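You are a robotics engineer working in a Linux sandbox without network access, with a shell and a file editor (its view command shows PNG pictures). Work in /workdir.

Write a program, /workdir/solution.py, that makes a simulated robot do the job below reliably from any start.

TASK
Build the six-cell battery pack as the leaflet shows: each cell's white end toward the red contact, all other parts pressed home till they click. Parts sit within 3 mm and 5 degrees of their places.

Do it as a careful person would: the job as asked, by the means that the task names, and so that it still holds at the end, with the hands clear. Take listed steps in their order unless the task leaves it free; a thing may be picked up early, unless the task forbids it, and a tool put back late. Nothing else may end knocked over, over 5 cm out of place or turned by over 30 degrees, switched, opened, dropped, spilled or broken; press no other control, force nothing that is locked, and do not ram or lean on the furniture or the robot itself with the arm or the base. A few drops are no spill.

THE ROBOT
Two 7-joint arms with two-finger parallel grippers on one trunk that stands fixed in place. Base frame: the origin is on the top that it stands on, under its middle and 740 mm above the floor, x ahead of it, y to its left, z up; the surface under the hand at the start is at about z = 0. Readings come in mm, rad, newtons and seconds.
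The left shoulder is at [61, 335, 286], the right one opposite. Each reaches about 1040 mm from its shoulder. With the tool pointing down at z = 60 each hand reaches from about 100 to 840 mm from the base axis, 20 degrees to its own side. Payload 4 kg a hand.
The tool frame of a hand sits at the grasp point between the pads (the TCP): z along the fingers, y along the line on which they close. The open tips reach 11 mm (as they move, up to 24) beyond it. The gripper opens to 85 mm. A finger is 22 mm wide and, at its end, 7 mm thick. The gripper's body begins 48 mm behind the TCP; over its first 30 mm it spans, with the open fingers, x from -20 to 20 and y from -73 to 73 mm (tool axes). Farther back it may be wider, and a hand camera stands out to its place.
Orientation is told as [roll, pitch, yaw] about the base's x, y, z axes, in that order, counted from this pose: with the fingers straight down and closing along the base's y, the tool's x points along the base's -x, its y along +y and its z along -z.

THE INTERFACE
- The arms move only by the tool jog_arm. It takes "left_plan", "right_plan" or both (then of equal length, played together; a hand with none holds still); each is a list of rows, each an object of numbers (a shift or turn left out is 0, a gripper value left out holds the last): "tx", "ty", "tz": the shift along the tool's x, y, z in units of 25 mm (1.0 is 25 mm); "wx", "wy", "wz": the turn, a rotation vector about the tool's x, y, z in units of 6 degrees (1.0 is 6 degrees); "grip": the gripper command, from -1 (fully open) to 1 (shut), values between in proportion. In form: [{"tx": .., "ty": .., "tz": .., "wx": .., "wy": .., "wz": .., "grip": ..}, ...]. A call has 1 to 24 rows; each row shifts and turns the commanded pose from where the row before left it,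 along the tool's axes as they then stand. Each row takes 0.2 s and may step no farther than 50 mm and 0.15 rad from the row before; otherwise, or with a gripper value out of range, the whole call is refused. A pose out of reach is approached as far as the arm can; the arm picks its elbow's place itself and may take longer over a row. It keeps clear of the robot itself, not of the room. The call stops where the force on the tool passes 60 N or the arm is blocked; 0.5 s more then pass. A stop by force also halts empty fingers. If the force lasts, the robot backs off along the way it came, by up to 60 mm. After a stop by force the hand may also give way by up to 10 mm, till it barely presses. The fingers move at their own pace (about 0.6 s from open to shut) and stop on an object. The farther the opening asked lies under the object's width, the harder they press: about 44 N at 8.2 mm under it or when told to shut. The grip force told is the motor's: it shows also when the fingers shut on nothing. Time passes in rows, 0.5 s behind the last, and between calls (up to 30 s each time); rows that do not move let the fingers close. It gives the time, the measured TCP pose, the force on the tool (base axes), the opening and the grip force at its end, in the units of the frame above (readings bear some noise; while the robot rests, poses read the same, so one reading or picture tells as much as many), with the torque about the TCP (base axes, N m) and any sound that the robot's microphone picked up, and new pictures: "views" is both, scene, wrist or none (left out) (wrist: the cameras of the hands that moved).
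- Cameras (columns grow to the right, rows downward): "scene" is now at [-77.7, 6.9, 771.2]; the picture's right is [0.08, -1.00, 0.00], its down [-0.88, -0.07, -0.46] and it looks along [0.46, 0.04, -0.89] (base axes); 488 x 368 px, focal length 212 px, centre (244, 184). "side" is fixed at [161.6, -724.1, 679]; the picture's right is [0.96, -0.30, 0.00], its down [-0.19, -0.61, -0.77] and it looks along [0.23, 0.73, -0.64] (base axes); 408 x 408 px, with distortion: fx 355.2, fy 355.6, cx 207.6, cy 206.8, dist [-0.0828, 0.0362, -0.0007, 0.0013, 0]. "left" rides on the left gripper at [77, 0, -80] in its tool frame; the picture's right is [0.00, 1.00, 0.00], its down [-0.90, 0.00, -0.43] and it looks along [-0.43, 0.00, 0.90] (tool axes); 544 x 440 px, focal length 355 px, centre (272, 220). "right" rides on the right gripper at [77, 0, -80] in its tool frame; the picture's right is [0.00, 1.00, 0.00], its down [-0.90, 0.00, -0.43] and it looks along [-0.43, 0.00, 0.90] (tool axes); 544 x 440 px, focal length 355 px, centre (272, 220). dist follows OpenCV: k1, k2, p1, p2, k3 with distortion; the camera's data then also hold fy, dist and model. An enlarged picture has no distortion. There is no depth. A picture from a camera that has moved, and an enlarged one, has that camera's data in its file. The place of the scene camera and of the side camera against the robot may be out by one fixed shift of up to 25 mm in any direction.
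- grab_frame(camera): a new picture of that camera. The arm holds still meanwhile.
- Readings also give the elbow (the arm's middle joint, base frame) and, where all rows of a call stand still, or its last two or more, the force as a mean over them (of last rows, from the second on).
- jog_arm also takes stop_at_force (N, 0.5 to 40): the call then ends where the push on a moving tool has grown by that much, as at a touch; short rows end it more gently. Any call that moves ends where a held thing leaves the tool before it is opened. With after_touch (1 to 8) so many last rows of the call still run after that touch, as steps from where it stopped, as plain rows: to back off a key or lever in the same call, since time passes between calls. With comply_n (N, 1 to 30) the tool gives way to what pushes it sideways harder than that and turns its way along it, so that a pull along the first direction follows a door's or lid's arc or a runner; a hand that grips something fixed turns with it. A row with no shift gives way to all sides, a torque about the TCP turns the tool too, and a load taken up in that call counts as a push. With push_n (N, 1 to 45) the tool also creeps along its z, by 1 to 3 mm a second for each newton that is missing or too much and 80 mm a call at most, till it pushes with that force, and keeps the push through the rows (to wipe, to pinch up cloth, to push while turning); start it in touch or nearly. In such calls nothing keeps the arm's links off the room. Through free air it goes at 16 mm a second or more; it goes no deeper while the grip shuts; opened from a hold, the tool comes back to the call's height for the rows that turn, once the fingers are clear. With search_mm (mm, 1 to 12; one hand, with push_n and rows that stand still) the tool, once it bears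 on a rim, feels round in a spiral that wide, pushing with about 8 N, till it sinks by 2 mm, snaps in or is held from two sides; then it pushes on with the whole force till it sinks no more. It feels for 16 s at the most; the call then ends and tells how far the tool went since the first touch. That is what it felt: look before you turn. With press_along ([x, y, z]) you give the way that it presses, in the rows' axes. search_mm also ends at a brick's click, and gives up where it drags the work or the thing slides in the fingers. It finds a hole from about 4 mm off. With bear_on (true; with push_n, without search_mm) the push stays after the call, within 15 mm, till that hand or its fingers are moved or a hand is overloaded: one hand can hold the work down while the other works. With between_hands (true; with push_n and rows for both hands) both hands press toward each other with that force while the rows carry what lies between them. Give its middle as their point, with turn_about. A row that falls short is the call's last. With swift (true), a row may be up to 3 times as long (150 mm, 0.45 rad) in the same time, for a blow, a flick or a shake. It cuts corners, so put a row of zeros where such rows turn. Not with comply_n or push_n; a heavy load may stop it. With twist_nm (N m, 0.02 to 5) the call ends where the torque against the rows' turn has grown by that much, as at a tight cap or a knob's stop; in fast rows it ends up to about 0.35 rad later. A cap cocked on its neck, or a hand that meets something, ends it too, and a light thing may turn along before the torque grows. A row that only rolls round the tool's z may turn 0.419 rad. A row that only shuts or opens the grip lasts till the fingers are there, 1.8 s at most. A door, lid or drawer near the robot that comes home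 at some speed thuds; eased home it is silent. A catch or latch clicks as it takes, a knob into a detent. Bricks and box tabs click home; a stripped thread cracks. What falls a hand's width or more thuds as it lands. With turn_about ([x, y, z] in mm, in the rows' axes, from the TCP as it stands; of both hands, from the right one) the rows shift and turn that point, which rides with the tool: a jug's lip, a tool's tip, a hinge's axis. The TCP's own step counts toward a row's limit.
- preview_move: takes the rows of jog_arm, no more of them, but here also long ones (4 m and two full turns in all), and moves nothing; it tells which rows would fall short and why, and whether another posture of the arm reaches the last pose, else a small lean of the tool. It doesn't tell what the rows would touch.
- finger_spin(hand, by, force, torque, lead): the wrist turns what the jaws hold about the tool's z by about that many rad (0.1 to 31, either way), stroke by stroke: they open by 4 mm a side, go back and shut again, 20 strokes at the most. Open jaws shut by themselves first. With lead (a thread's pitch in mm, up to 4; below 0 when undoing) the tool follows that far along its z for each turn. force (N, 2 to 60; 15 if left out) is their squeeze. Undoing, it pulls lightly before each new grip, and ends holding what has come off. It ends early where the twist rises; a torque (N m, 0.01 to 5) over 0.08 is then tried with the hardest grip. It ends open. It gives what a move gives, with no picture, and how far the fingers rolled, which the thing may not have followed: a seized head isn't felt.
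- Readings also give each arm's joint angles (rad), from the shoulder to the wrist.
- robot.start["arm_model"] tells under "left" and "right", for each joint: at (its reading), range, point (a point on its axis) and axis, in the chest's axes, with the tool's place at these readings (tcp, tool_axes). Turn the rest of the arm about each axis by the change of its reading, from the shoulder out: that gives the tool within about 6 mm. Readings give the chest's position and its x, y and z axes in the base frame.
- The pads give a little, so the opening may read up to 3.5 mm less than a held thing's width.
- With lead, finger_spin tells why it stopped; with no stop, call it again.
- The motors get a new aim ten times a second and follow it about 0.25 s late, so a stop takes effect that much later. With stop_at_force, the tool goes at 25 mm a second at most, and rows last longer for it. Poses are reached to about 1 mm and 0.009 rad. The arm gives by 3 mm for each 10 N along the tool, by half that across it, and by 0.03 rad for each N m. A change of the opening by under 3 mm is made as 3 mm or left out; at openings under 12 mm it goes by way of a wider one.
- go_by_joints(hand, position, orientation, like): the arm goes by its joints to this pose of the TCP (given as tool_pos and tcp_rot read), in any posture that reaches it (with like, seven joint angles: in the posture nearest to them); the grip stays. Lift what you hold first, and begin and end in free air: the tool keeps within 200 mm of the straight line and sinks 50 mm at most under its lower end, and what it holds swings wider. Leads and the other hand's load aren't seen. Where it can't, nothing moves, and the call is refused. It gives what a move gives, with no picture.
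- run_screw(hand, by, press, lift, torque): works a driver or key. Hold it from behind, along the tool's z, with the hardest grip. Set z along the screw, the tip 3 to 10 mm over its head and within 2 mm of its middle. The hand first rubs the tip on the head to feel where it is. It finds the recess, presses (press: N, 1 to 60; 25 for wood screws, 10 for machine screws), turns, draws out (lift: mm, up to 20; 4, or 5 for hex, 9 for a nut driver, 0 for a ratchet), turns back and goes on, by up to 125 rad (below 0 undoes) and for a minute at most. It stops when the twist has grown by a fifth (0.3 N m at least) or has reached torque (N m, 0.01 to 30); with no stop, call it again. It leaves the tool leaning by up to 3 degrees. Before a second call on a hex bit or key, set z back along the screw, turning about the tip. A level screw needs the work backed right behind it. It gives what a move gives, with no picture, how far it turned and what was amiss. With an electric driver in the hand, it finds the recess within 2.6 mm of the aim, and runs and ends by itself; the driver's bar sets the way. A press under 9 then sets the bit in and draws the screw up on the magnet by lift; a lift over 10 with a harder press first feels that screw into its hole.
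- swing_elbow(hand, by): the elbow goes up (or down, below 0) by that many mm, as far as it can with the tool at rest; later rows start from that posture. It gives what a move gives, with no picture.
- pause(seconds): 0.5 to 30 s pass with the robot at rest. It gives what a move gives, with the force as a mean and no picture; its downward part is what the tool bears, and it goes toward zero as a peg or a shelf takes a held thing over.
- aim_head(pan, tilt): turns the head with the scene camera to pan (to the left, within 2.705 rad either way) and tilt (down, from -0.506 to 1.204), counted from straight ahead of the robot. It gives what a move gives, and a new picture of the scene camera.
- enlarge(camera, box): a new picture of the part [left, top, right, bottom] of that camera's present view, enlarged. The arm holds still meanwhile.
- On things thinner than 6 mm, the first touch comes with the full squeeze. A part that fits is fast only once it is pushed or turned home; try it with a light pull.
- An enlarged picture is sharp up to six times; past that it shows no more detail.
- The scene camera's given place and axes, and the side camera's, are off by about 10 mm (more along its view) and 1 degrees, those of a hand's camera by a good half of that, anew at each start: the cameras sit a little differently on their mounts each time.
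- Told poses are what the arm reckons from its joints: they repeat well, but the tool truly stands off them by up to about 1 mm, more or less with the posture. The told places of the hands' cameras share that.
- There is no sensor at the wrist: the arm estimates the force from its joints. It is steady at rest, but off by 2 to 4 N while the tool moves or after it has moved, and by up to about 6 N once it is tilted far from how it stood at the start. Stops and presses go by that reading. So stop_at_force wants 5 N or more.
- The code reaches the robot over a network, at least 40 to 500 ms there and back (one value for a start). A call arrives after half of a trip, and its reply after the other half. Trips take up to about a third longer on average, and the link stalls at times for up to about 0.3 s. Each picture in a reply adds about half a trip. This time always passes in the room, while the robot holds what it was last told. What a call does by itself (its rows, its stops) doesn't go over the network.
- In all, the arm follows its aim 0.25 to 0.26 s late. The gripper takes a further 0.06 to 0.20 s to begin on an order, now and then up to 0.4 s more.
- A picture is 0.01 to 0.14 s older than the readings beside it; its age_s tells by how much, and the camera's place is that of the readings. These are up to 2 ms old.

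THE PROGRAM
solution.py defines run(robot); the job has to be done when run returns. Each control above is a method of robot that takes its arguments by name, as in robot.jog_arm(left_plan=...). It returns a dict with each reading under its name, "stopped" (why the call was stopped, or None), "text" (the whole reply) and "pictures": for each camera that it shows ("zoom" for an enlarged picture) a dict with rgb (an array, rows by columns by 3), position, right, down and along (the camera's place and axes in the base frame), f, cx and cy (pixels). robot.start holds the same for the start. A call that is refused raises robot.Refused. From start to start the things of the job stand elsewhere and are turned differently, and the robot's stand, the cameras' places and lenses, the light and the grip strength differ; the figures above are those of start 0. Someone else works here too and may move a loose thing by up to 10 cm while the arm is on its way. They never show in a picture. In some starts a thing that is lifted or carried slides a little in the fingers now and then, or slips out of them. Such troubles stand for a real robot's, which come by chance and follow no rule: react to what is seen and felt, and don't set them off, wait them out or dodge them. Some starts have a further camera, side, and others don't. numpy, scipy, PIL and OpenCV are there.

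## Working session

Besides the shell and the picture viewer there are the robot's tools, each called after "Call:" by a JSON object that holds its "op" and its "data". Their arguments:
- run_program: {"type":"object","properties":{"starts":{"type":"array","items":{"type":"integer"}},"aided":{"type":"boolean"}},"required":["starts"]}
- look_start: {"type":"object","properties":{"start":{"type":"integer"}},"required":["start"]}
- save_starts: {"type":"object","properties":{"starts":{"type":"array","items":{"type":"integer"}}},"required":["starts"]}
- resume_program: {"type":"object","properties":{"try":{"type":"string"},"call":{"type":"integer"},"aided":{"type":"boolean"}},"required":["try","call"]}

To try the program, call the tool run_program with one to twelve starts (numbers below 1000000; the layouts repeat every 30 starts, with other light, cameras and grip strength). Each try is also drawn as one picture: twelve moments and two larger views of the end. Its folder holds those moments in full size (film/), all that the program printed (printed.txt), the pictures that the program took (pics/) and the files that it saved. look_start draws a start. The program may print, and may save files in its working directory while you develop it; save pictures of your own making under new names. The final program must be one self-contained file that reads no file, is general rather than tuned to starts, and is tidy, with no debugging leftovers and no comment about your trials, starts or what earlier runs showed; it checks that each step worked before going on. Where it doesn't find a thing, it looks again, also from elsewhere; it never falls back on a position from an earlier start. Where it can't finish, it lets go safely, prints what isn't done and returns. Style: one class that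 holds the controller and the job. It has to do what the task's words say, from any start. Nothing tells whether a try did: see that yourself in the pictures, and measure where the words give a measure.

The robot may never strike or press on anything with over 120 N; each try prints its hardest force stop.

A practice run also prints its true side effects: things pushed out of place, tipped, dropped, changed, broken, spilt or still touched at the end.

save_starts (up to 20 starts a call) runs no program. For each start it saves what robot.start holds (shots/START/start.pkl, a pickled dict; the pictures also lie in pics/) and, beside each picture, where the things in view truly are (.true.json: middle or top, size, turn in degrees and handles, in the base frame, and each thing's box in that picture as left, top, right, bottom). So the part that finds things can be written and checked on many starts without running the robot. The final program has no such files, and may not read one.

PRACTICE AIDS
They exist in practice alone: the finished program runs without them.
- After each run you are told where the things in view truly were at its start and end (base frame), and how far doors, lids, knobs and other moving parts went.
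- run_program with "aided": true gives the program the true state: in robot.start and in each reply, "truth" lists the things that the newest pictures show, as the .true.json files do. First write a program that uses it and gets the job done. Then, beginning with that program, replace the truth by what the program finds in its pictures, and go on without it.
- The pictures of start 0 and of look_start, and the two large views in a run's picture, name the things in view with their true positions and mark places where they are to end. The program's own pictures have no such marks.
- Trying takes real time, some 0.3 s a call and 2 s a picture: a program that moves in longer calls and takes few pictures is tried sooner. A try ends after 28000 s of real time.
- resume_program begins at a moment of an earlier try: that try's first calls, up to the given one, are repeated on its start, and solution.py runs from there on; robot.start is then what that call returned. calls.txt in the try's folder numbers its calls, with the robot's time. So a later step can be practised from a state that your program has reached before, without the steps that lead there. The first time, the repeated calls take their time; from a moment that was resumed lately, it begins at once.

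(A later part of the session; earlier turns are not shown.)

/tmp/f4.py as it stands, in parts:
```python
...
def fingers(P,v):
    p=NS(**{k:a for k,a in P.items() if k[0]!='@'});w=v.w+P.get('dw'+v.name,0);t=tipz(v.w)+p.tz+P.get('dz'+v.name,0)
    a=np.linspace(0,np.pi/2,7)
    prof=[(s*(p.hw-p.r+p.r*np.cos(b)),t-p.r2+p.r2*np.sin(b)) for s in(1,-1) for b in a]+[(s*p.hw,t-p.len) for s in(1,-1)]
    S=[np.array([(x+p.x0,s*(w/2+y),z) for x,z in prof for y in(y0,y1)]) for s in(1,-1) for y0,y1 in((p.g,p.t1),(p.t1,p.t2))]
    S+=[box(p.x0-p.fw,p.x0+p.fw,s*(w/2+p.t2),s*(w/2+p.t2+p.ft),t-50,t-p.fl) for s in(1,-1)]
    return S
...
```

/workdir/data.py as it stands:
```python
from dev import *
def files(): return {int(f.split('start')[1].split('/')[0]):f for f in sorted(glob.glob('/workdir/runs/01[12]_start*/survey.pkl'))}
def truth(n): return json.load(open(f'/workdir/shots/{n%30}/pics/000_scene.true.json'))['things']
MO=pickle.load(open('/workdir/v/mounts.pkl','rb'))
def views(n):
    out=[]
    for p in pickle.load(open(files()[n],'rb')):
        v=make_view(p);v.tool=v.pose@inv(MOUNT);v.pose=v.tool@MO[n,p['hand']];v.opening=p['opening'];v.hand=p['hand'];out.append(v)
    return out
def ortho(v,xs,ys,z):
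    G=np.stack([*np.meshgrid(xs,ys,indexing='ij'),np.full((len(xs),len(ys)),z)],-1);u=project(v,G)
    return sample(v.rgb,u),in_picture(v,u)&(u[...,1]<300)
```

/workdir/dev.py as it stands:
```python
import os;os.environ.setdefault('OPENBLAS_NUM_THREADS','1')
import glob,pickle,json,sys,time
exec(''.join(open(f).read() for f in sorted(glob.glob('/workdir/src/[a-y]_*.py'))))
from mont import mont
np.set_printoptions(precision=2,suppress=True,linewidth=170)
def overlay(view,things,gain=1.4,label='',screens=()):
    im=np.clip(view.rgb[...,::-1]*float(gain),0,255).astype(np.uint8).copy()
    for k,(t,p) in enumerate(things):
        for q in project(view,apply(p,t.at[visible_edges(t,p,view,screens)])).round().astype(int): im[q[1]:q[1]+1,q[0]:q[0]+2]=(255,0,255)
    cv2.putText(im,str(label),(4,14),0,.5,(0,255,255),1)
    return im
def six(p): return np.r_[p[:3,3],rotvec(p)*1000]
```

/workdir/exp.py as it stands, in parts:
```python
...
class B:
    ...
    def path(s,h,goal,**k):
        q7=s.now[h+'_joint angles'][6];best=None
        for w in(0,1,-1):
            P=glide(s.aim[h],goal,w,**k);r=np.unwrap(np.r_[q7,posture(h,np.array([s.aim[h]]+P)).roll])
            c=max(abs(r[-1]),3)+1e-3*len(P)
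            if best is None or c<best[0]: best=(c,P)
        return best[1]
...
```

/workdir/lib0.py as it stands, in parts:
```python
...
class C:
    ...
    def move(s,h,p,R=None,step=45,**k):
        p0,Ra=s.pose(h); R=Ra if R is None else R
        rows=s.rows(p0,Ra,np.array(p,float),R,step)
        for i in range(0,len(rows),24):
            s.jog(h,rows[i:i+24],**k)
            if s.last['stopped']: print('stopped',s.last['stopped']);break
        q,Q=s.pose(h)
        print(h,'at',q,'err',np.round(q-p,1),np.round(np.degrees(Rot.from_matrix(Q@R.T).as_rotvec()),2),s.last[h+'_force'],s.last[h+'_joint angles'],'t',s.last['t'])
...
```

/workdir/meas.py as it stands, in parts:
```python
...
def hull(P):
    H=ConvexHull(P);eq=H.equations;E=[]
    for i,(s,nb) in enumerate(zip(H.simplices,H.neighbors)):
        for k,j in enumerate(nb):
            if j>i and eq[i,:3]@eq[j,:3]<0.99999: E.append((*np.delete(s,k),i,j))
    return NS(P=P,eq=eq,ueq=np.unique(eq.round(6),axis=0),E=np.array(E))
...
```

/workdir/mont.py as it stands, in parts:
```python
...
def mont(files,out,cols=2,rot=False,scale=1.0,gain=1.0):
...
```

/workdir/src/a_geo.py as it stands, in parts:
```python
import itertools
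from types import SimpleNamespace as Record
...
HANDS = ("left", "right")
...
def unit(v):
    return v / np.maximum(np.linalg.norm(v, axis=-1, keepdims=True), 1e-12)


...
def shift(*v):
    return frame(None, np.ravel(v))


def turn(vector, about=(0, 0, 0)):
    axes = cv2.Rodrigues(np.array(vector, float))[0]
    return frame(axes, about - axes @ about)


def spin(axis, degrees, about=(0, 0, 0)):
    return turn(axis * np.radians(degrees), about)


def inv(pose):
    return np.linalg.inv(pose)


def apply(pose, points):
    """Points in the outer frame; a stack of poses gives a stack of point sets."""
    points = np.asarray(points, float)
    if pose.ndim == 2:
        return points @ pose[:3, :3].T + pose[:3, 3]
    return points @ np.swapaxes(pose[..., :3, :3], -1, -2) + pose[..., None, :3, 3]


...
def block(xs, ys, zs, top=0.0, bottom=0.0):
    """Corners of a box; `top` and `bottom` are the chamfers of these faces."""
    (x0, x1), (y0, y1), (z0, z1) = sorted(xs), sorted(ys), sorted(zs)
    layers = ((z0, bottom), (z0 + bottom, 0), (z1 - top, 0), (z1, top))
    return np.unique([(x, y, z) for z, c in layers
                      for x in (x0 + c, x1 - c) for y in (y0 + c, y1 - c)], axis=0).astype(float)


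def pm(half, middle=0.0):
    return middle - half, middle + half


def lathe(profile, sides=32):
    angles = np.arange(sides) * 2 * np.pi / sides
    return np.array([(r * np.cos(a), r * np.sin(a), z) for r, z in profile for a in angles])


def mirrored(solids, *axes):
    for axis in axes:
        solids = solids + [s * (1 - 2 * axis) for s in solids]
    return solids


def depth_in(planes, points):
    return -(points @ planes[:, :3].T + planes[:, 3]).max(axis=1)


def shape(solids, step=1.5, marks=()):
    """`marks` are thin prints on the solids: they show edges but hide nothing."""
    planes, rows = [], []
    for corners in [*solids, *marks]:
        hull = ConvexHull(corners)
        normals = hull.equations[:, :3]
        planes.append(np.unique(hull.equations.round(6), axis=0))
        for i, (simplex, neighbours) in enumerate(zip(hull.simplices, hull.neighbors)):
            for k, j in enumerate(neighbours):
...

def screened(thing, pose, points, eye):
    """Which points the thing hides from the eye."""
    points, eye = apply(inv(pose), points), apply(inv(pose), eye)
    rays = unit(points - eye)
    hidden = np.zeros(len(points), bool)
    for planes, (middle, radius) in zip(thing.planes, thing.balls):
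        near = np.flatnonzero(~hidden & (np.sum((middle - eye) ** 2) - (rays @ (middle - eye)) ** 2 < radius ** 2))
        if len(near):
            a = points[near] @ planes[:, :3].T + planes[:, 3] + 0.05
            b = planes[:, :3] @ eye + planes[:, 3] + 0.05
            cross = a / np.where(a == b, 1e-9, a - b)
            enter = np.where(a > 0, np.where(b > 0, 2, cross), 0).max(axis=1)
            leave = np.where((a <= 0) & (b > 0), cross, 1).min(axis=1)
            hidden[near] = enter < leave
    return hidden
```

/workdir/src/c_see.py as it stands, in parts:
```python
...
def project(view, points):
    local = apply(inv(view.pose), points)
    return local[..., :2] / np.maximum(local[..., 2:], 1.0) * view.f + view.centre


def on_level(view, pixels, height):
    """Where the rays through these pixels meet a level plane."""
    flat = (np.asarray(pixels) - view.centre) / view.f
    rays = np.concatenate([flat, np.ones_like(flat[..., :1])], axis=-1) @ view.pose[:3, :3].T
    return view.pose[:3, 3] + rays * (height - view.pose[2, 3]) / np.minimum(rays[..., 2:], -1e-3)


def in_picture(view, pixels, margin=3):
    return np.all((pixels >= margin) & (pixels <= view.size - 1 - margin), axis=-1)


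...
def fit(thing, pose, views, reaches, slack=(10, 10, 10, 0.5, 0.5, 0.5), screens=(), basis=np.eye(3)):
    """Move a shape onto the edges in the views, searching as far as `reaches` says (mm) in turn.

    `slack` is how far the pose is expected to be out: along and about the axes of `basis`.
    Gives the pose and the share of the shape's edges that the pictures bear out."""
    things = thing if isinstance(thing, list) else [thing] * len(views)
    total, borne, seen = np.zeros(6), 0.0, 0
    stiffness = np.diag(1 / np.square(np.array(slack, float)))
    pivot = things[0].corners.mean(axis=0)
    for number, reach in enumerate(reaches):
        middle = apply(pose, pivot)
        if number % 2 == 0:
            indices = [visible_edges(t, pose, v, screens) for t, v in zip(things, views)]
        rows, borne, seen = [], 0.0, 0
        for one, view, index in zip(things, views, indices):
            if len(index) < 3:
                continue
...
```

View /workdir/v/a.png

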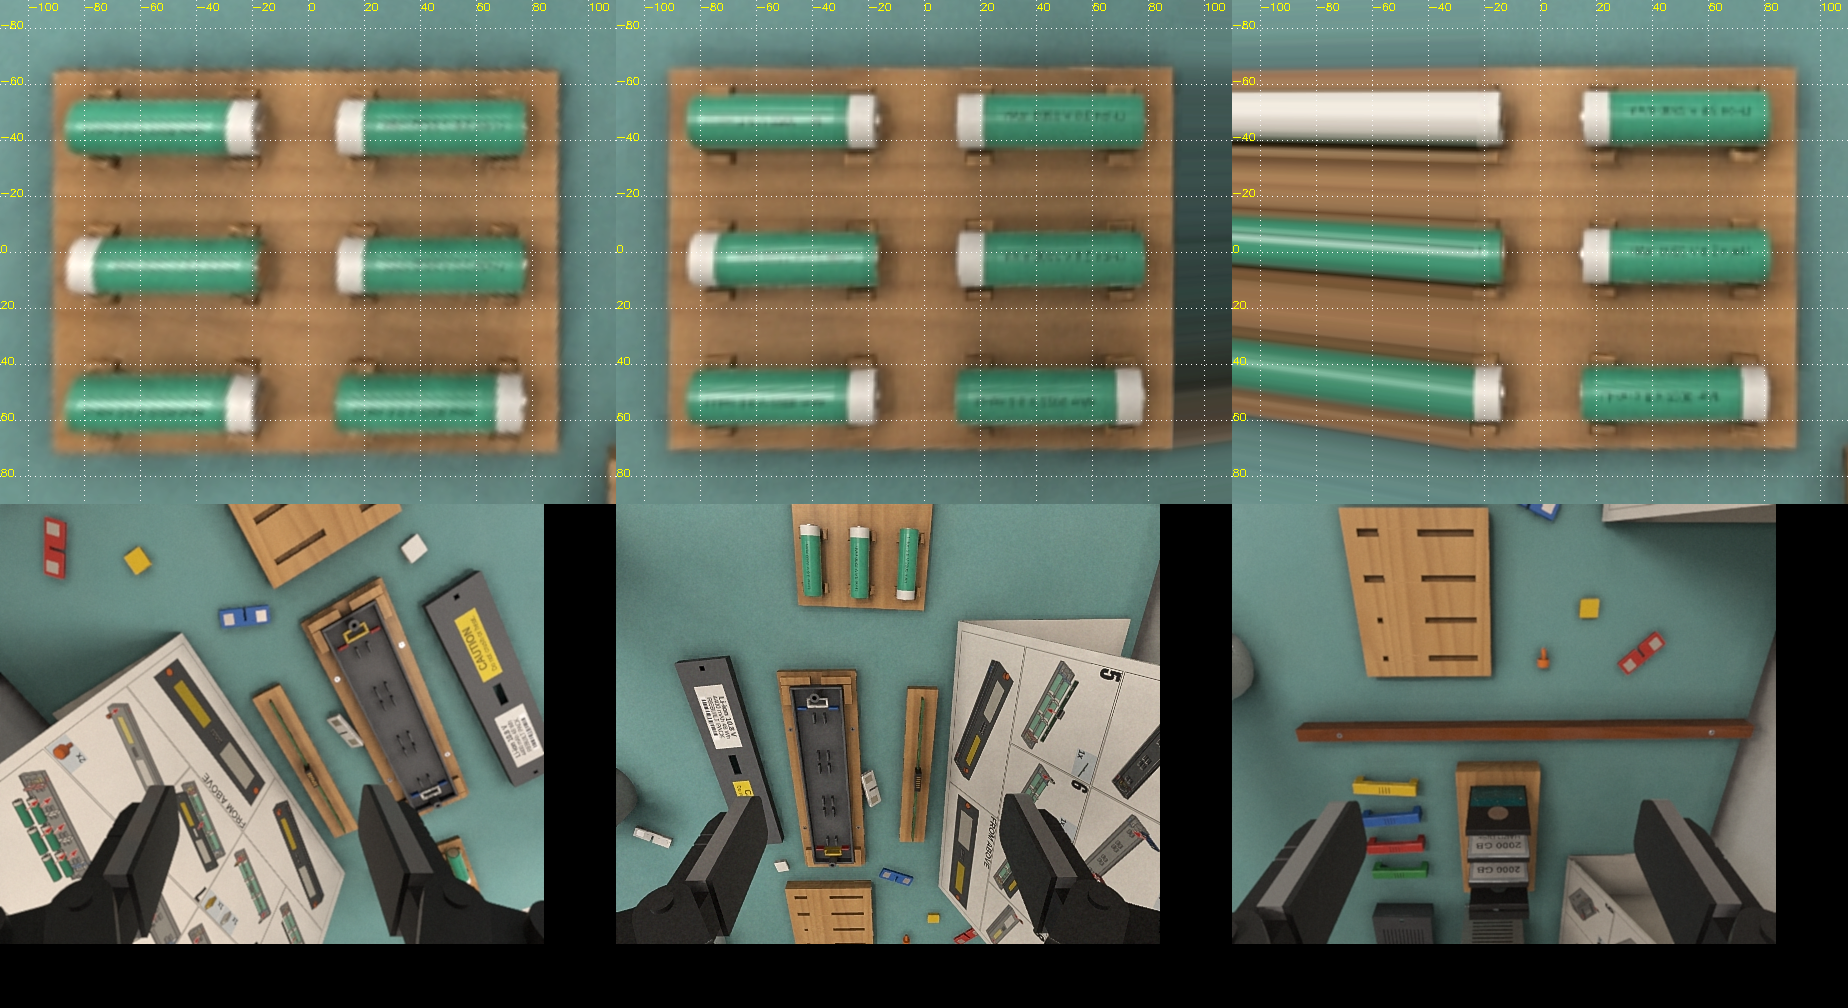

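```bash
cd /workdir; python - <<'E'
s=open('src/a_geo.py').read()
i=s.index('def shape(');j=s.index('def screened(')
new='''def hull_edges(corners, hull, step):
    """Samples along the edges of a convex piece: place, direction and the normals of both faces."""
    normals, rows = hull.equations[:, :3], []
    for i, (simplex, neighbours) in enumerate(zip(hull.simplices, hull.neighbors)):
        for k, j in enumerate(neighbours):
            a, b = corners[np.delete(simplex, k)]
            length = np.linalg.norm(b - a)
            if j > i and normals[i] @ normals[j] < 0.9999 and length > 0.3:
                count = max(1, round(length / step))
                rows += [(a + (b - a) * (m + 0.5) / count, (b - a) / length, normals[i], normals[j])
                         for m in range(count)]
    return np.array(rows)


def hull_skin(pieces, hulls, count):
    """Points spread evenly over the pieces (so is every leading run of them), their normals and owners."""
    facets = np.vstack([piece[hull.simplices] for piece, hull in zip(pieces, hulls)])
    owner = np.repeat(np.arange(len(hulls)), [len(hull.simplices) for hull in hulls])
    sides = facets[:, 1:] - facets[:, :1]
    area = np.cumsum(np.linalg.norm(np.cross(sides[:, 0], sides[:, 1]), axis=1)) / 2
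    spread = (0.5 + np.arange(count)[:, None] / 1.22074408460576 ** np.arange(1, 4)) % 1
    facet = np.searchsorted(area, spread[:, 0] * area[-1])
    weights = np.sqrt(spread[:, 1:2]) * np.column_stack([spread[:, 2], 1 - spread[:, 2]])
    at = facets[facet, 0] + np.sum(weights[..., None] * sides[facet], axis=1)
    return at, np.vstack([hull.equations[:, :3] for hull in hulls])[facet], owner[facet], area[-1] / count


def shape(step, solids, marks=None):
    """`solids` and `marks` map paints to convex pieces; marks are thin prints that hide nothing."""
    painted = [(paint, piece) for group in (solids, marks or {}) for paint in group for piece in group[paint]]
    paints, pieces = zip(*painted)
    solids = pieces[:sum(map(len, solids.values()))]
    hulls = [ConvexHull(piece) for piece in pieces]
    planes = [np.unique(hull.equations.round(6), axis=0) for hull in hulls]
    edges = [hull_edges(piece, hull, step) for piece, hull in zip(pieces, hulls)]
    owner = np.repeat(np.arange(len(edges)), list(map(len, edges)))
    at, along, first, second = np.vstack(edges).transpose(1, 0, 2)
    keep = np.ones(len(at), bool)
    for k, solid in enumerate(planes[:len(solids)]):
        def depth(a, b, solid=solid):
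            return depth_in(solid, at + 0.15 * (a * first + b * second))
        seam = ((depth(1, -1) > 0) | (depth(-1, 1) > 0)) & (depth(1, 1) <= 0)
        flush = (depth(1, 0) > -0.01) | (depth(0, 1) > -0.01)
        keep &= (owner == k) | ~((seam & flush) | (depth(0, 0) > 0.03))
    spots, normals, owners, patch = hull_skin(pieces, hulls, 4000)
    bare = np.all([(owners == k) | (depth_in(piece, spots + 0.03 * normals) < 0) for k, piece in enumerate(planes)], 0)
    corners = np.vstack(solids)
    corners = corners[ConvexHull(corners).vertices]
    middle = (corners.min(axis=0) + corners.max(axis=0)) / 2
    return Record(solids=solids, planes=planes[:len(solids)], painted=painted, corners=corners, middle=middle,
                  radius=np.linalg.norm(corners - middle, axis=1).max(),
                  balls=[(s.mean(axis=0), np.linalg.norm(s - s.mean(axis=0), axis=1).max()) for s in solids],
                  at=at[keep], along=along[keep], first=first[keep], second=second[keep],
                  spots=spots[bare], normals=normals[bare], paints=np.array(paints)[owners[bare]], area=patch * bare.sum())


'''
s=s[:i]+new+s[j:]
s=s.replace('''def turn(vector, about=(0, 0, 0)):''','''def turn(vector, about=(0, 0, 0)):''')
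s=s.replace('''def inv(pose):''','''def stack(vectors, shifts):
    """Poses from rotation vectors and shifts."""
    poses = np.tile(np.eye(4), (len(vectors), 1, 1))
    poses[:, :3, :3], poses[:, :3, 3] = Rotation.from_rotvec(vectors).as_matrix(), shifts
    return poses


def inv(pose):''')
s=s.replace("return -(points @ planes[:, :3].T + planes[:, 3]).max(axis=1)","return -(points @ planes[:, :3].T + planes[:, 3]).max(axis=-1)")
open('src/a_geo.py','w').write(s)
E
cat > src/b_things.py <<'E'


# --------------------------------------------------------------------------
# The things of the job, each in its own frame
# --------------------------------------------------------------------------

UNSEEN, MAT, WOOD, ORANGE, RED, BLUE, YELLOW, GREEN, PCB, WHITE, GREY, BLACK, METAL, PAPER = range(14)


def tray_shape():
    """Tray in its wooden jig: x toward the red end, z from the bench."""
    def wall(outer, inner, ends, foot, top):
        rim = inner + np.sign(outer - inner)
        return np.array([(u, v, z) for v in ends for u, z in
                         ((outer, foot), (outer, top), (rim, top), (inner, top - 1), (inner, foot))], float)
    swap, flip = [1, 0, 2], np.array([-1, 1, 1])
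    ribs = [block(xs, pm(1.5, 6.3), (13, 21), top=1) for xs in ((20, 32.8), (39.2, 52), (92, 104.8))]
    stops = mirrored([block((111.1, 113.6), (13, 24), (13, 21), top=1)], Y)
    socket = mirrored([wall(12.3, 9.9, pm(3.45, 119.5), 13, 19)[:, swap]], Y) + [
        wall(125.3, 122.95, pm(12.3), 13, 19), wall(113.7, 116.05, pm(12.3), 13, 19)]
    end = [wall(140, 137, pm(27), 10, 22), lathe([(5.5, 13), (5.5, 32.2)], 24) + 131 * X]
    tray = [block(pm(139), pm(29), (10, 13))] + mirrored([wall(30, 27, pm(140), 10, 22)[:, swap]], Y)
    jig = mirrored([block((116.5, 140), (30.5, 40.5), (10, 17)), block((140.5, 150.5), (6.5, 40.5), (10, 17))], X, Y)
    return shape(2.5, {GREY: tray + mirrored(end, X) + mirrored(ribs, X, Y),
                       WOOD: jig + [block(pm(155), pm(46), (0, 10))], RED: stops, YELLOW: socket,
                       BLUE: [s * flip for s in stops], WHITE: [s * flip for s in socket]},
                 {BLACK: mirrored([lathe([(2.8, 32.2), (2.8, 32.26)], 24) + 131 * X], X)})


def bridge_shape(paint):
    wings = mirrored([block(pm(2.7), (1.6, 26.2), (-4.5, 9.5), top=0.8)], Y)
    return shape(1.2, {paint: wings + [block(pm(2.7), pm(26.2), (-9.5, -4.5), bottom=0.8)]},
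                 {METAL: mirrored([block(pm(2.76), (12.4, 22.4), (-5.5, 4.5))], Y)})


def fuse_shape(paint):
    return shape(0.8, {paint: [block(pm(3), pm(9.5), pm(9.5), 0.8, 0.8)]})


def cell_shape():
    body, band = (lathe(profile)[:, [2, 0, 1]] for profile in
                  ([(8.3, -32.5), (9.1, -31.7), (9.1, 22.5)], [(9.1, 22.5), (9.1, 31.7), (8.3, 32.5)]))
    return shape(1.5, {GREEN: [body], WHITE: [band]})


def lid_shape():
    def label(x, length, width):
        return block(pm(length, x), pm(width), (13, 13.06))
    return shape(2.5, {GREY: [block(pm(140), pm(30), (0, 13))]},
                 {WHITE: [label(-68, 42, 17)], YELLOW: [label(68, 42, 11)],
                  METAL: [label(0, 14.9, 4.9), label(-131, 2.9, 2.9), label(131, 2.9, 2.9)]})


def rack_shape():
    cradles = [block(pm(5, x), pm(1.5, y + side), (8, 13))
               for x in (-70, -22, 22, 70) for y in (-48, 0, 48) for side in (-10.5, 10.5)]
    return shape(4.0, {WOOD: [block(pm(90), pm(68), (0, 8))] + cradles})


UPRIGHT = [np.eye(4)]
LYING = [spin(Y, 90), spin(Y, -90)]
HALF_TURN = [np.eye(4), spin(Z, 180)]


def kind(name, form, paint, rests=UPRIGHT, heights=(0,), **more):
    """`rests` are the ways it may lie, `heights` the levels it may lie on."""
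    return Record(name=name, shape=form, paint=paint, rests=rests, heights=heights, **more)


TRAY = kind("tray", tray_shape(), GREY)
BLOCK = kind("contact block", shape(4.0, {WOOD: [block(pm(80), pm(68), (0, 16))]}), WOOD)
HOLDER = kind("board holder", shape(4.0, {WOOD: [block(pm(120), pm(18), (0, 12))]}), WOOD)
RACK = kind("cell rack", rack_shape(), WOOD)
RAIL = kind("rail", shape(6.0, {ORANGE: [block(pm(250), pm(8), (0, 18))]}), ORANGE)
LEAFLET = kind("leaflet", shape(8.0, {PAPER: [np.array([(x, y, z) for x in pm(210) for y, z in
                                                        ((-96.5, 0), (96.5, 0), (0, 265))], float)]}), WHITE)

BRIDGES = {paint: kind(name + " bridge", bridge_shape(paint), paint, LYING)
           for name, paint in (("red", RED), ("blue", BLUE), ("white", WHITE))}
FUSE = kind("yellow fuse", fuse_shape(YELLOW), YELLOW, LYING)
SWITCH = kind("thermal switch", fuse_shape(WHITE), WHITE, LYING)
CELL = kind("cell", cell_shape(), GREEN, UPRIGHT, (8,))
BOARD = kind("board", shape(2.0, {PCB: [block(pm(1.1), pm(110), (0, 13))], BLACK: [block(pm(4), pm(14), (8, 25))]}),
             PCB, LYING + UPRIGHT, (0, 8.5))
LID = kind("lid", lid_shape(), GREY)
PIN = kind("pin", shape(0.7, {ORANGE: [lathe([(6.5, 0), (6.5, 7.2), (5.7, 8)]),
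                                       lathe([(1.5, -12), (2.5, -11), (2.5, 0)], 24)]}), ORANGE, LYING[:1])


def tip_reach(opening):
    """How far the finger tips stand beyond the TCP: they ride on 57.5 mm links."""
    return np.sqrt(57.5 ** 2 - (opening / 2 - 5.7) ** 2) - 33.0


@functools.lru_cache(None)
def pads_shape(opening):
    tip = tip_reach(opening)
    outline = [(side * (6 + 5 * np.cos(a)), tip - 5 + 5 * np.sin(a))
               for side in (1, -1) for a in np.linspace(0, np.pi / 2, 7)] + [(11, tip - 37.5), (-11, tip - 37.5)]
    layers = [np.array([(x, opening / 2 + y, z) for x, z in outline for y in ys]) for ys in ((-0.3, 1.15), (1.16, 6.1))]
    return shape(1.0, {GREY: mirrored(layers[:1], Y)}, {GREY: mirrored(layers[1:], Y)})


def finger_pieces(opening):
    """Pad, the link behind it and the linkage above, for both fingers."""
    half, tip = opening / 2, tip_reach(opening)

    def piece(width, outline):
        return np.array([(x, y, z) for x in pm(width) for y, z in outline], float)
    wide = max(64, half + 31)
    return mirrored([
        block(pm(11), (half, half + 7), (tip - 37.5, tip)),
        piece(7.5, [(half + 7, tip - 5), (half + 13.5, tip - 6), (half + 31, tip - 48), (half + 7, tip - 48)]),
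        piece(20, [(half + 1, tip - 39), (half + 14, tip - 39), (half + 31, tip - 47), (wide, -62), (wide, -100),
                   (0, -100), (0, -66)])], Y)
E
sed -i 's/^import itertools/import functools\nimport itertools/' src/a_geo.py
sed -i 's/pivot = things\[0\].corners.mean(axis=0)/pivot = things[0].middle/' src/c_see.py
cat > src/c_tint.py <<'E'


# --------------------------------------------------------------------------
# Finding things by their colours
# --------------------------------------------------------------------------

def tints(rgb):
    """Log ratios of red and blue to green, and the log of the brightness."""
    log = np.log(cv2.GaussianBlur(rgb.astype(np.float32), (0, 0), 0.8) + 4)
    return np.dstack([log[..., 0] - log[..., 1], log[..., 2] - log[..., 1], log.max(axis=2)])


def mat_tint(views):
    """The tint of the bench's mat, which sets a camera's white balance."""
    seen = np.vstack([tints(view.rgb)[::4, ::4].reshape(-1, 3) for view in views])
    seen = seen[(seen[:, 0] < -0.12) & (seen[:, 1] > seen[:, 0]) & (seen[:, 2] > 3.6)]
    return np.median(seen, axis=0)


def paint_table():
    """The paint for each tint counted from the mat's, in steps of 0.01 from -2."""
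    tracks = {MAT: [(-0.03, 0), (0.06, -0.03)], GREY: [(0.3, 0.03), (0.35, -0.04)],
              WOOD: [(0.5, -0.2), (0.63, -0.47), (0.78, -0.9)], ORANGE: [(0.72, -0.24), (0.85, -0.45), (1.05, -1.2)],
              RED: [(0.8, 0.02), (1.45, -0.12), (1.99, -0.3)], BLUE: [(0.1, 0.33), (-0.27, 0.55), (-0.6, 0.8)],
              YELLOW: [(0.45, -0.62), (0.5, -1.4), (0.55, -1.99)], GREEN: [(-0.17, -0.15), (-0.5, -0.22), (-1.2, -0.3)],
              PCB: [(0.02, -0.24), (-0.4, -0.55), (-0.8, -0.8)]}
    distances = []
    for track in tracks.values():
        line = cv2.polylines(np.ones((400, 400), np.uint8), [np.int32(np.array(track) * 100 + 200)], False, 0)
        distances.append(cv2.distanceTransform(line, cv2.DIST_L2, 5))
    return np.where(np.min(distances, axis=0) < 25, np.array(list(tracks))[np.argmin(distances, axis=0)], UNSEEN)


def reward_table():
    """What it says for a pose that a spot of one paint shows as another."""
    table = np.full((14, 14), -1.0, np.float32)
    table[:, WOOD] = -0.5
    table[[WOOD, METAL, PAPER], WOOD + 1:] = -0.2
    for paint, shown in {WHITE: {GREY: 0.4}, GREY: {BLACK: 0.7, WHITE: -0.3}, BLACK: {GREY: 0.6},
                         METAL: {WHITE: 0.6, GREY: 0.6, BLACK: 0.3, MAT: -0.3}, PAPER: {WHITE: 1, GREY: 0.5},
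                         GREEN: {PCB: 0.3, WHITE: -0.2, GREY: -0.2}, PCB: {GREEN: 0.5, GREY: -0.2, BLACK: 0},
                         WOOD: {ORANGE: 0.3}, ORANGE: {RED: 0.3}}.items():
        table[paint, list(shown)] = list(shown.values())
    np.fill_diagonal(table, 1)
    table[:, UNSEEN] = 0
    return table


PAINT_TABLE, REWARD = paint_table().astype(np.uint8), reward_table()


def outline(view, points, margin=0):
    """Mask of the pixels that a convex piece covers, and `margin` pixels round it."""
    corners = cv2.convexHull(np.clip(project(view, points), -8000, 8000).round().astype(np.int32))
    mask = cv2.fillConvexPoly(np.zeros(view.rgb.shape[:2], np.uint8), corners, 1)
    return cv2.polylines(mask, [corners], True, 1, 2 * round(margin) + 1) > 0


def label(view, mat, hiding):
    """Give each pixel its paint; those behind the `hiding` pieces count as unseen."""
    tint = tints(view.rgb) - mat
    index = np.clip(tint[..., :2] * 100 + 200, 0, 399).astype(int)
    paint, light = PAINT_TABLE[index[..., 1], index[..., 0]], tint[..., 2]
    paint[(paint == GREY) & (light > -0.05)] = WHITE
    paint[((paint == GREY) & (light < -0.9)) | (light < -1.5)] = BLACK
    for piece in hiding:
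        paint[outline(view, piece, view.f / 120)] = UNSEEN
    paint[[0, -1]] = paint[:, [0, -1]] = UNSEEN
    view.paint = paint


def pixels_per_mm(view, point):
    return view.f / max(apply(inv(view.pose), point)[2], 20.0)


def showing(views, form, pose):
    """The views that show the middle of a thing, or would with a small move."""
    middle = apply(pose, form.middle)
    return [view for view in views
            if in_picture(view, project(view, middle), -0.6 * form.radius * pixels_per_mm(view, middle))]


def strike_out(views, form, pose):
    """Take the pixels that a thing accounts for out of the search for others."""
    for view in showing(views, form, pose):
        margin = 3.5 * pixels_per_mm(view, apply(pose, form.middle))
        for paint, piece in form.painted:
            own = REWARD[paint] > (-0.3 if paint in (PAPER, GREEN) else 0.35)
            view.paint[outline(view, apply(pose, piece), margin) & own[view.paint]] = UNSEEN


def paint_score(form, poses, views, count):
    """For each pose: the area that shows the right paint less that which doesn't, and the area seen."""
    spots, normals, paints = form.spots[:count].astype(np.float32), form.normals[:count], form.paints[:count]
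    spots4 = np.vstack([spots.T, np.ones(len(spots), np.float32)])
    net, seen = np.zeros((2, len(poses)))
    for view in views:
        local = inv(view.pose) @ poses
        middle = local[:, :3, :3] @ form.middle + local[:, :3, 3]
        near = np.flatnonzero(np.all(np.abs(middle[:, :2] * view.f + (view.centre - view.size / 2) * middle[:, 2:])
                                     < view.size / 2 * middle[:, 2:] + form.radius * view.f, axis=1))
        points = local[near, :3].astype(np.float32) @ spots4
        scale = view.f / np.maximum(points[:, 2], 1)
        u, v = (np.clip(points[:, k] * scale + np.float32(view.centre[k] + 0.5), 0, view.size[k] - 1).astype(np.int32)
                for k in (0, 1))
        shown = view.paint[v, u]
        facing = np.maximum(-np.einsum("nij,ni->nj", local[near, :3, :3], unit(middle[near])) @ normals.T, 0)
        net[near] += np.sum(facing * REWARD[paints, shown], axis=1)
        seen[near] += np.sum(facing * (shown > 0), axis=1)
    return net * form.area / len(spots), seen * form.area / len(spots)


def climb(form, poses, views, spread, rounds=14, basis=np.eye(3), floor=-1.5):
    """Improve each pose by shrinking random steps of `spread` along and about the axes of `basis`."""
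    random, tries = np.random.default_rng(0), 24
    for size in np.geomspace(1, 0.06, rounds):
        steps = random.normal(size=(len(poses), tries, 6)) * spread * size * (random.random((1, tries, 6)) < 0.6)
        steps[:, 0] = 0
        steps, trial = steps.reshape(-1, 6), np.repeat(poses, tries, axis=0)
        middle = apply(trial, form.middle[None])[:, 0]
        moves = stack(steps[:, 3:] @ basis.T, middle + steps[:, :3] @ basis.T)
        trial[:, :3, 3] -= middle
        trial = moves @ trial
        trial[:, 2, 3] += np.maximum(floor - apply(trial, form.corners)[..., 2].min(axis=1), 0)
        net = paint_score(form, trial, views, 150 if size > 0.25 else 500)[0].reshape(-1, tries)
        poses = trial.reshape(-1, tries, 4, 4)[np.arange(len(poses)), net.argmax(axis=1)]
    return poses[np.argsort(-net.max(axis=1))]


def likeness(sort, pose, views):
    """How well a pose accounts for the colours, at most 1: its paint inside, and not round it."""
    net, seen = (value[0] for value in paint_score(sort.shape, pose[None], views, 3000))
    stray = ring = 0
    for view in showing(views, sort.shape, pose):
        scale, corners = pixels_per_mm(view, apply(pose, sort.shape.middle)), apply(pose, sort.shape.corners)
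        shown = view.paint[outline(view, corners, 4.5 * scale + 1) & ~outline(view, corners, 1.5 * scale + 1)]
        stray, ring = stray + np.sum(shown == sort.paint), ring + len(shown)
    return net / (seen + 0.02 * sort.shape.area) - stray / max(ring, 1)


def seeds(sort, views, allowed):
    """Resting poses at all places where the pictures show the thing's paint."""
    form, poses = sort.shape, []
    pitch = np.clip(form.radius / 8, 3, 14)
    turns = np.array([spin(Z, a) for a in np.arange(0, 360, 30 if form.radius < 20 else 12 if form.radius < 60 else 6)])
    for rest, height in itertools.product(sort.rests, sort.heights):
        lying = rest @ shift(-form.middle)
        level = height - apply(lying, form.corners)[:, 2].min()
        places = []
        for view in views:
            _, parts, sizes, _ = cv2.connectedComponentsWithStats((view.paint == sort.paint).astype(np.uint8))
            scale = view.f / (view.pose[2, 3] - level)
            fitting = (sizes[:, 4] > 0.01 * form.area * scale ** 2) & (
                (sizes[:, 2:4].max(axis=1) < 5 * form.radius * scale) | (form.radius > 60))
            stride = max(1, int(pitch * scale / 2))
            rows, columns = np.nonzero((fitting[parts] & (parts > 0))[::stride, ::stride])
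            places.append(on_level(view, np.column_stack([columns, rows]) * stride, level))
        places = np.vstack(places)
        places = np.unique((places[allowed(places), :2] / pitch).round(), axis=0) * pitch
        found = np.tile(turns @ lying, (len(places), 1, 1))
        found[:, :3, 3] += np.repeat(np.column_stack([places, np.full(len(places), level)]), len(turns), axis=0)
        poses.append(found)
    return np.vstack(poses)


def search(sort, views, allowed, spread, places=5):
    """Poses of a kind of thing at the likeliest places where `allowed` holds, the best first."""
    form, poses, found = sort.shape, seeds(sort, views, allowed), []
    for count, keep in ((30, 4000), (150, 4000)):
        net = np.concatenate([paint_score(form, part, views, count)[0]
                              for part in np.array_split(poses, len(poses) // 5000 + 1)])
        poses = poses[np.argsort(-net)[:keep]]
    while len(poses) and len(found) < places:
        middles = apply(poses, form.middle[None])[:, 0]
        near = np.linalg.norm(middles - middles[0], axis=1) < np.clip(0.9 * form.radius, 14, 60)
        group, poses = poses[near], poses[~near]
        starts = []
        while len(group) and len(starts) < 5:
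            starts.append(group[0])
            group = group[np.einsum("nij,ij->n", group[:, :3, :3], group[0, :3, :3]) < 2.7]
        pose = climb(form, np.array(starts), showing(views, form, starts[0]), spread)[0]
        found.append((likeness(sort, pose, views), pose))
    return sorted(found, key=lambda entry: -entry[0])
E
cat >> data.py <<'E'
def labelled(n):
    V=views(n)
    for h in HANDS:
        m=mat_tint([v for v in V if v.hand==h])
        for v in V:
            if v.hand==h: label(v,m,[apply(v.tool,p) for p in finger_pieces(v.opening)])
    return V
PAL=np.array([(0,0,0),(110,110,40),(90,150,200),(0,110,255),(0,0,255),(255,60,0),(0,255,255),(100,255,0),(0,130,0),(255,255,255),(140,140,140),(70,60,70)],np.uint8)
E
python - <<'E'
from data import *
t=time.time();V=labelled(6);print(time.time()-t)
W=labelled(18)
mont([PAL[v.paint] for v in (V[2],V[5],V[10],W[5],W[10],W[7])],'v/a.png',3)
E
```

```text
0.36432862281799316
```

View /workdir/v/a.png

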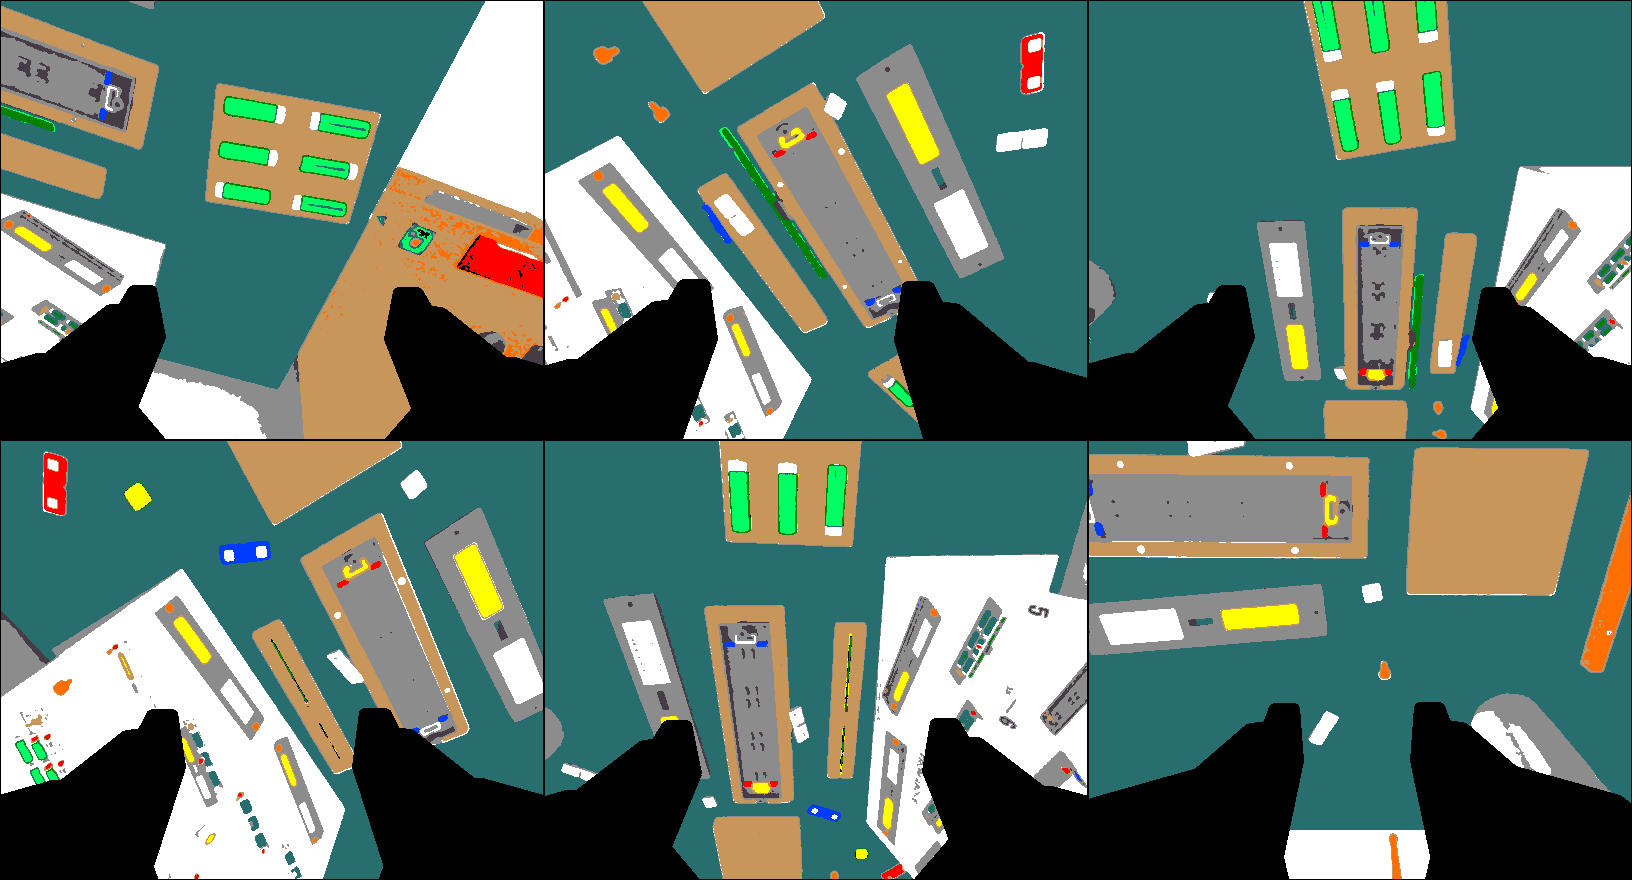

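```bash
cd /workdir; cat > /tmp/scene.py <<'E'
import sys;sys.path.insert(0,'/workdir')
from data import *
LEVEL=np.array([1,1,0,0,0,1.]);FREE=np.ones(6)
def analyse(n):
    V=labelled(n);out=[];T=truth(n)
    allowed=lambda p:(p[:,0]>20)&(p[:,0]<760)&(np.abs(p[:,1])<760)
    line=''
    for sort,count,dof in [(TRAY,1,LEVEL),(RAIL,1,LEVEL),(LEAFLET,1,LEVEL),(LID,1,LEVEL),(CELL,6,LEVEL),(BLOCK,1,LEVEL),(RACK,1,LEVEL),(HOLDER,1,LEVEL),(BOARD,1,FREE),(BRIDGES[RED],1,FREE),(BRIDGES[BLUE],1,FREE),(BRIDGES[WHITE],2,FREE),(FUSE,1,FREE),(SWITCH,1,FREE),(PIN,2,FREE)]:
        t=time.time();r=sort.shape.radius;d=np.clip(r/10,3,8)
        spread=dof*np.r_[d,d,d,.35 if r<60 else .03,.35,d/r]
        F=search(sort,V,allowed,spread,count+3)
        line+='\n%-14s %.1fs '%(sort.name,time.time()-t)+str(np.round([f[0] for f in F],2))
        for q,p in F[:count]:
            if sort is TRAY: p=max((p@h for h in HALF_TURN),key=lambda p:paint_score(sort.shape,p[None],V,4000)[0][0])
            out.append((sort,p));strike_out(V,sort.shape,p);c=apply(p,sort.shape.middle)
            tt=[np.array(t['centre'])-c for t in T if sort.name.split()[-1] in t['name'] and sort.name.split()[0] in t['name']]
            line+=' '+str(min(tt,key=np.linalg.norm).round(1) if tt else (c.round(),round(np.degrees(np.arctan2(p[1,0],p[0,0])),1)))
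            if sort is RAIL:
                rail=p;side=np.sign(apply(inv(p),out[0][1][:3,3])[1]);a0=allowed
                allowed=lambda q:a0(q)&(apply(inv(rail),q)[:,1]*side>0)
    print(n,line);return V,out
if __name__=='__main__':
    V,out=analyse(int(sys.argv[1]))
    mont([overlay(V[i],[(s.shape,p) for s,p in out],1.1) for i in (2,5,10,11)],'/workdir/v/a.png',2,scale=1.3)
E
python /tmp/scene.py 6
```

```text
6 
tray           0.8s [0.76 0.62 0.41 0.28] (array([422., -35.,  16.]), np.float64(-90.7))
rail           0.4s [0.74 0.71 0.57 0.45] (array([ 584., -467.,    9.]), np.float64(-179.9))
leaflet        0.8s [0.55 0.28 0.25 0.16] (array([154., 505., 132.]), np.float64(-179.9))
lid            0.7s [0.78 0.17 0.06 0.02] [-0.1 -1.2  0.5]
cell           0.8s [0.71 0.7  0.68 0.68 0.62 0.58 0.37 0.26 0.23] [-1.3 -0.8 -0.1] [-1.1  0.7 -0.1] [-1.6  0.9 -0.1] [-2.7  0.2 -0.1] [-1.3 -1.7 -0.1] [-0.8  0.1 -0.1]
contact block  0.7s [0.98 0.52 0.36 0.35] (array([ 407., -316.,    8.]), np.float64(-89.6))
cell rack      0.6s [0.89 0.39 0.39 0.37] (array([422., 283.,   7.]), np.float64(101.1))
board holder   0.6s [0.8  0.15 0.08 0.06] (array([526., -36.,   6.]), np.float64(-90.5))
board          0.6s [0.68 0.62 0.2  0.12] [ 1.4  4.1 -1.1]
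red bridge     0.4s [0.5  0.38 0.28 0.25] [0.4 0.9 1. ]
blue bridge    0.5s [0.66 0.5  0.34 0.17] [ 1.8 -0.7 -1.2]
white bridge   1.5s [0.65 0.59 0.43 0.26 0.21] [-69.1  91.6   5.5] [-72.  100.4   9.8]
yellow fuse    0.5s [0.91 0.62 0.4  0.36] [0.2 0.5 0.8]
thermal switch 0.7s [0.88 0.72 0.21 0.19] [-1.   0.   0.7]
pin            0.3s [0.68 0.66 0.65 0.45 0.43] [-0.4  0.6  1.9] [ -61.8 -952.3    1.7]
```

View /workdir/v/a.png

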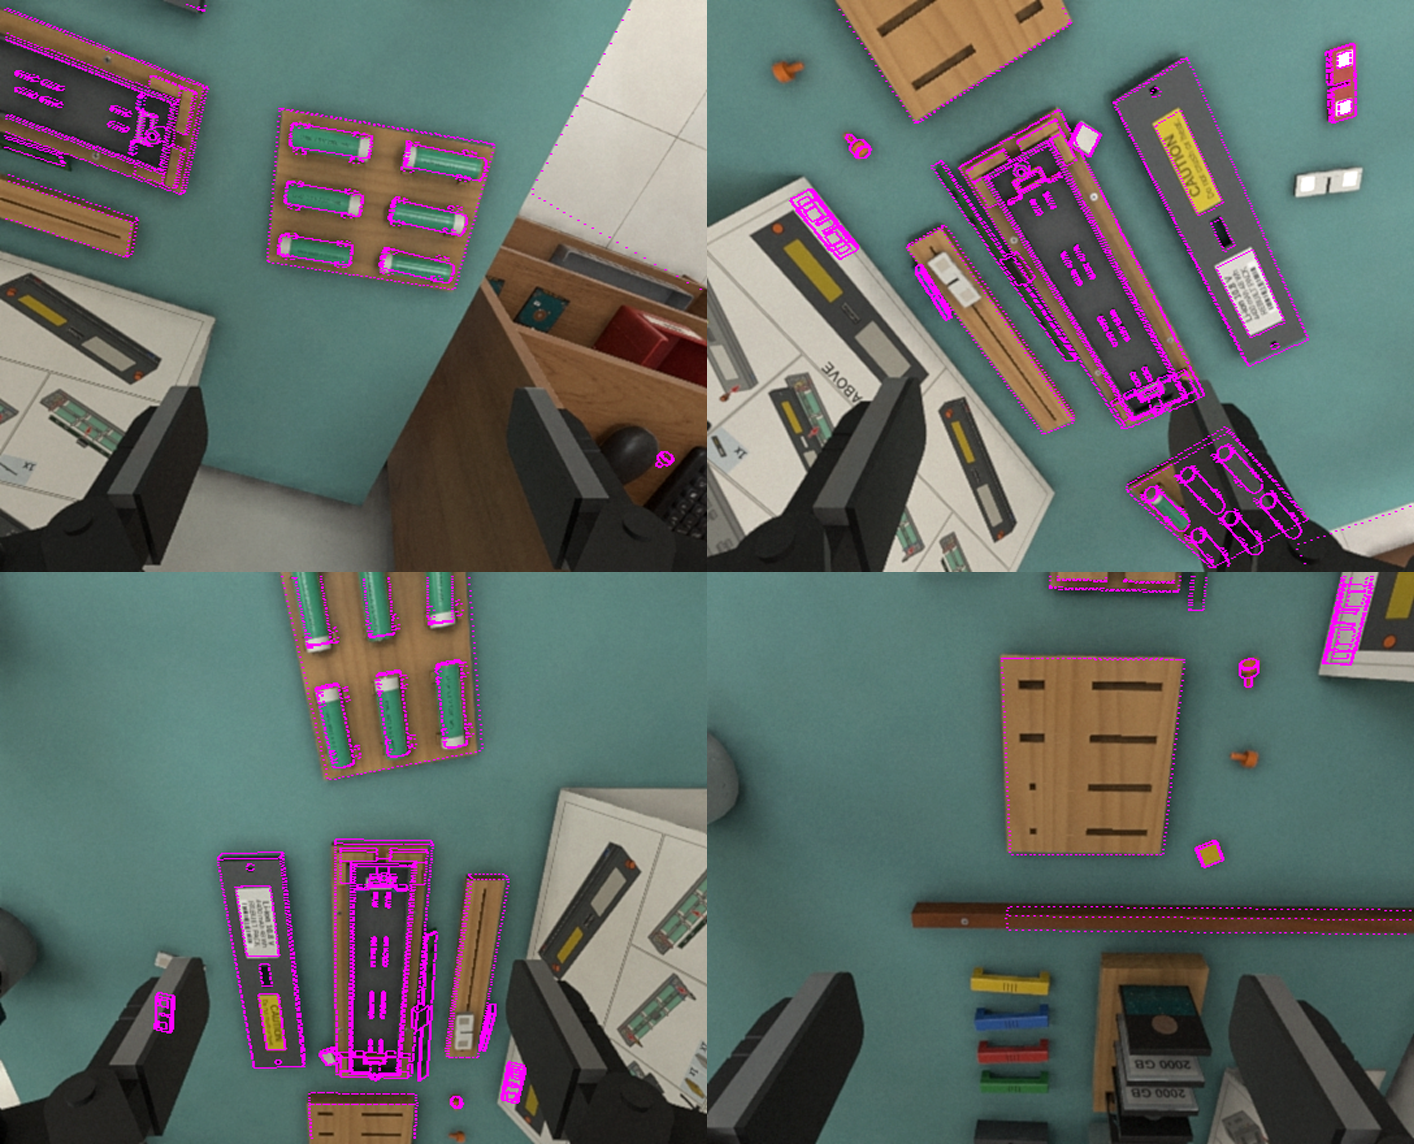

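```bash
cd /workdir; cat >> src/c_tint.py <<'E'


def mat_border(views):
    """Lines round the mat, as planes."""
    seen = []
    for view in views:
        _, parts, sizes, _ = cv2.connectedComponentsWithStats((view.paint == MAT).astype(np.uint8))
        rows, columns = np.nonzero(((sizes[:, 4] > 0.04 * parts.size)[parts] & (parts > 0))[::4, ::4])
        seen.append(on_level(view, np.column_stack([columns, rows]) * 4, 0)[:, :2])
    return np.insert(ConvexHull(np.vstack(seen)).equations, 2, 0, axis=1)
E
python - <<'E'
from data import *
for n in (0,6,18,27):
    V=labelled(n);pts=[]
    for v in V:
        _,parts,sz,_=cv2.connectedComponentsWithStats((v.paint==ORANGE).astype(np.uint8))
        for k in np.flatnonzero(sz[1:,4]>2500)+1:
            r,c=np.nonzero(parts==k);p=on_level(v,np.c_[c,r],14)
            if p[:,1].mean()<0: print(n,v.hand,v.pose[:3,3].round(),np.percentile(p[:,0],[.1,99.9]).round(),np.percentile(p[:,1],[1,99]).round(1))
E
```

```text
0 right [ 454. -421.  326.] [420. 792.] [-423.9 -408.5]
0 right [ 357. -416.  399.] [304. 719.] [-423. -408.]
0 right [ 403. -380.  399.] [243. 446.] [-424.4 -409. ]
0 right [ 380. -227.  399.] [244. 712.] [-427.8 -406.9]
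6 right [ 410. -248.  368.] [372. 677.] [-476.6 -451.4]
6 right [ 355. -416.  389.] [334. 714.] [-474.4 -459.2]
6 right [ 404. -382.  390.] [246. 448.] [-474.4 -458.7]
6 right [ 382. -226.  389.] [246. 725.] [-474.5 -450.6]
18 right [ 352. -173.  427.] [306. 653.] [-425.3 -401.3]
18 right [ 356. -416.  393.] [304. 685.] [-421.  -405.5]
18 right [ 333. -129.  394.] [141. 323.] [-429.1 -401.5]
18 right [ 404. -381.  394.] [141. 445.] [-423.1 -407.1]
18 right [ 380. -225.  394.] [141. 686.] [-426.2 -404.9]
27 right [305.  -6. 327.] [270. 519.] [-175.7 -152.5]
27 right [ 358. -416.  394.] [293. 790.] [-177.3 -154.5]
27 right [ 364. -211.  394.] [244. 791.] [-171.7 -157. ]
27 left [342. 105. 400.] [244. 391.] [-176.7 -149.9]
27 left [399. 293. 400.] [245. 611.] [-178.8 -144.5]
```

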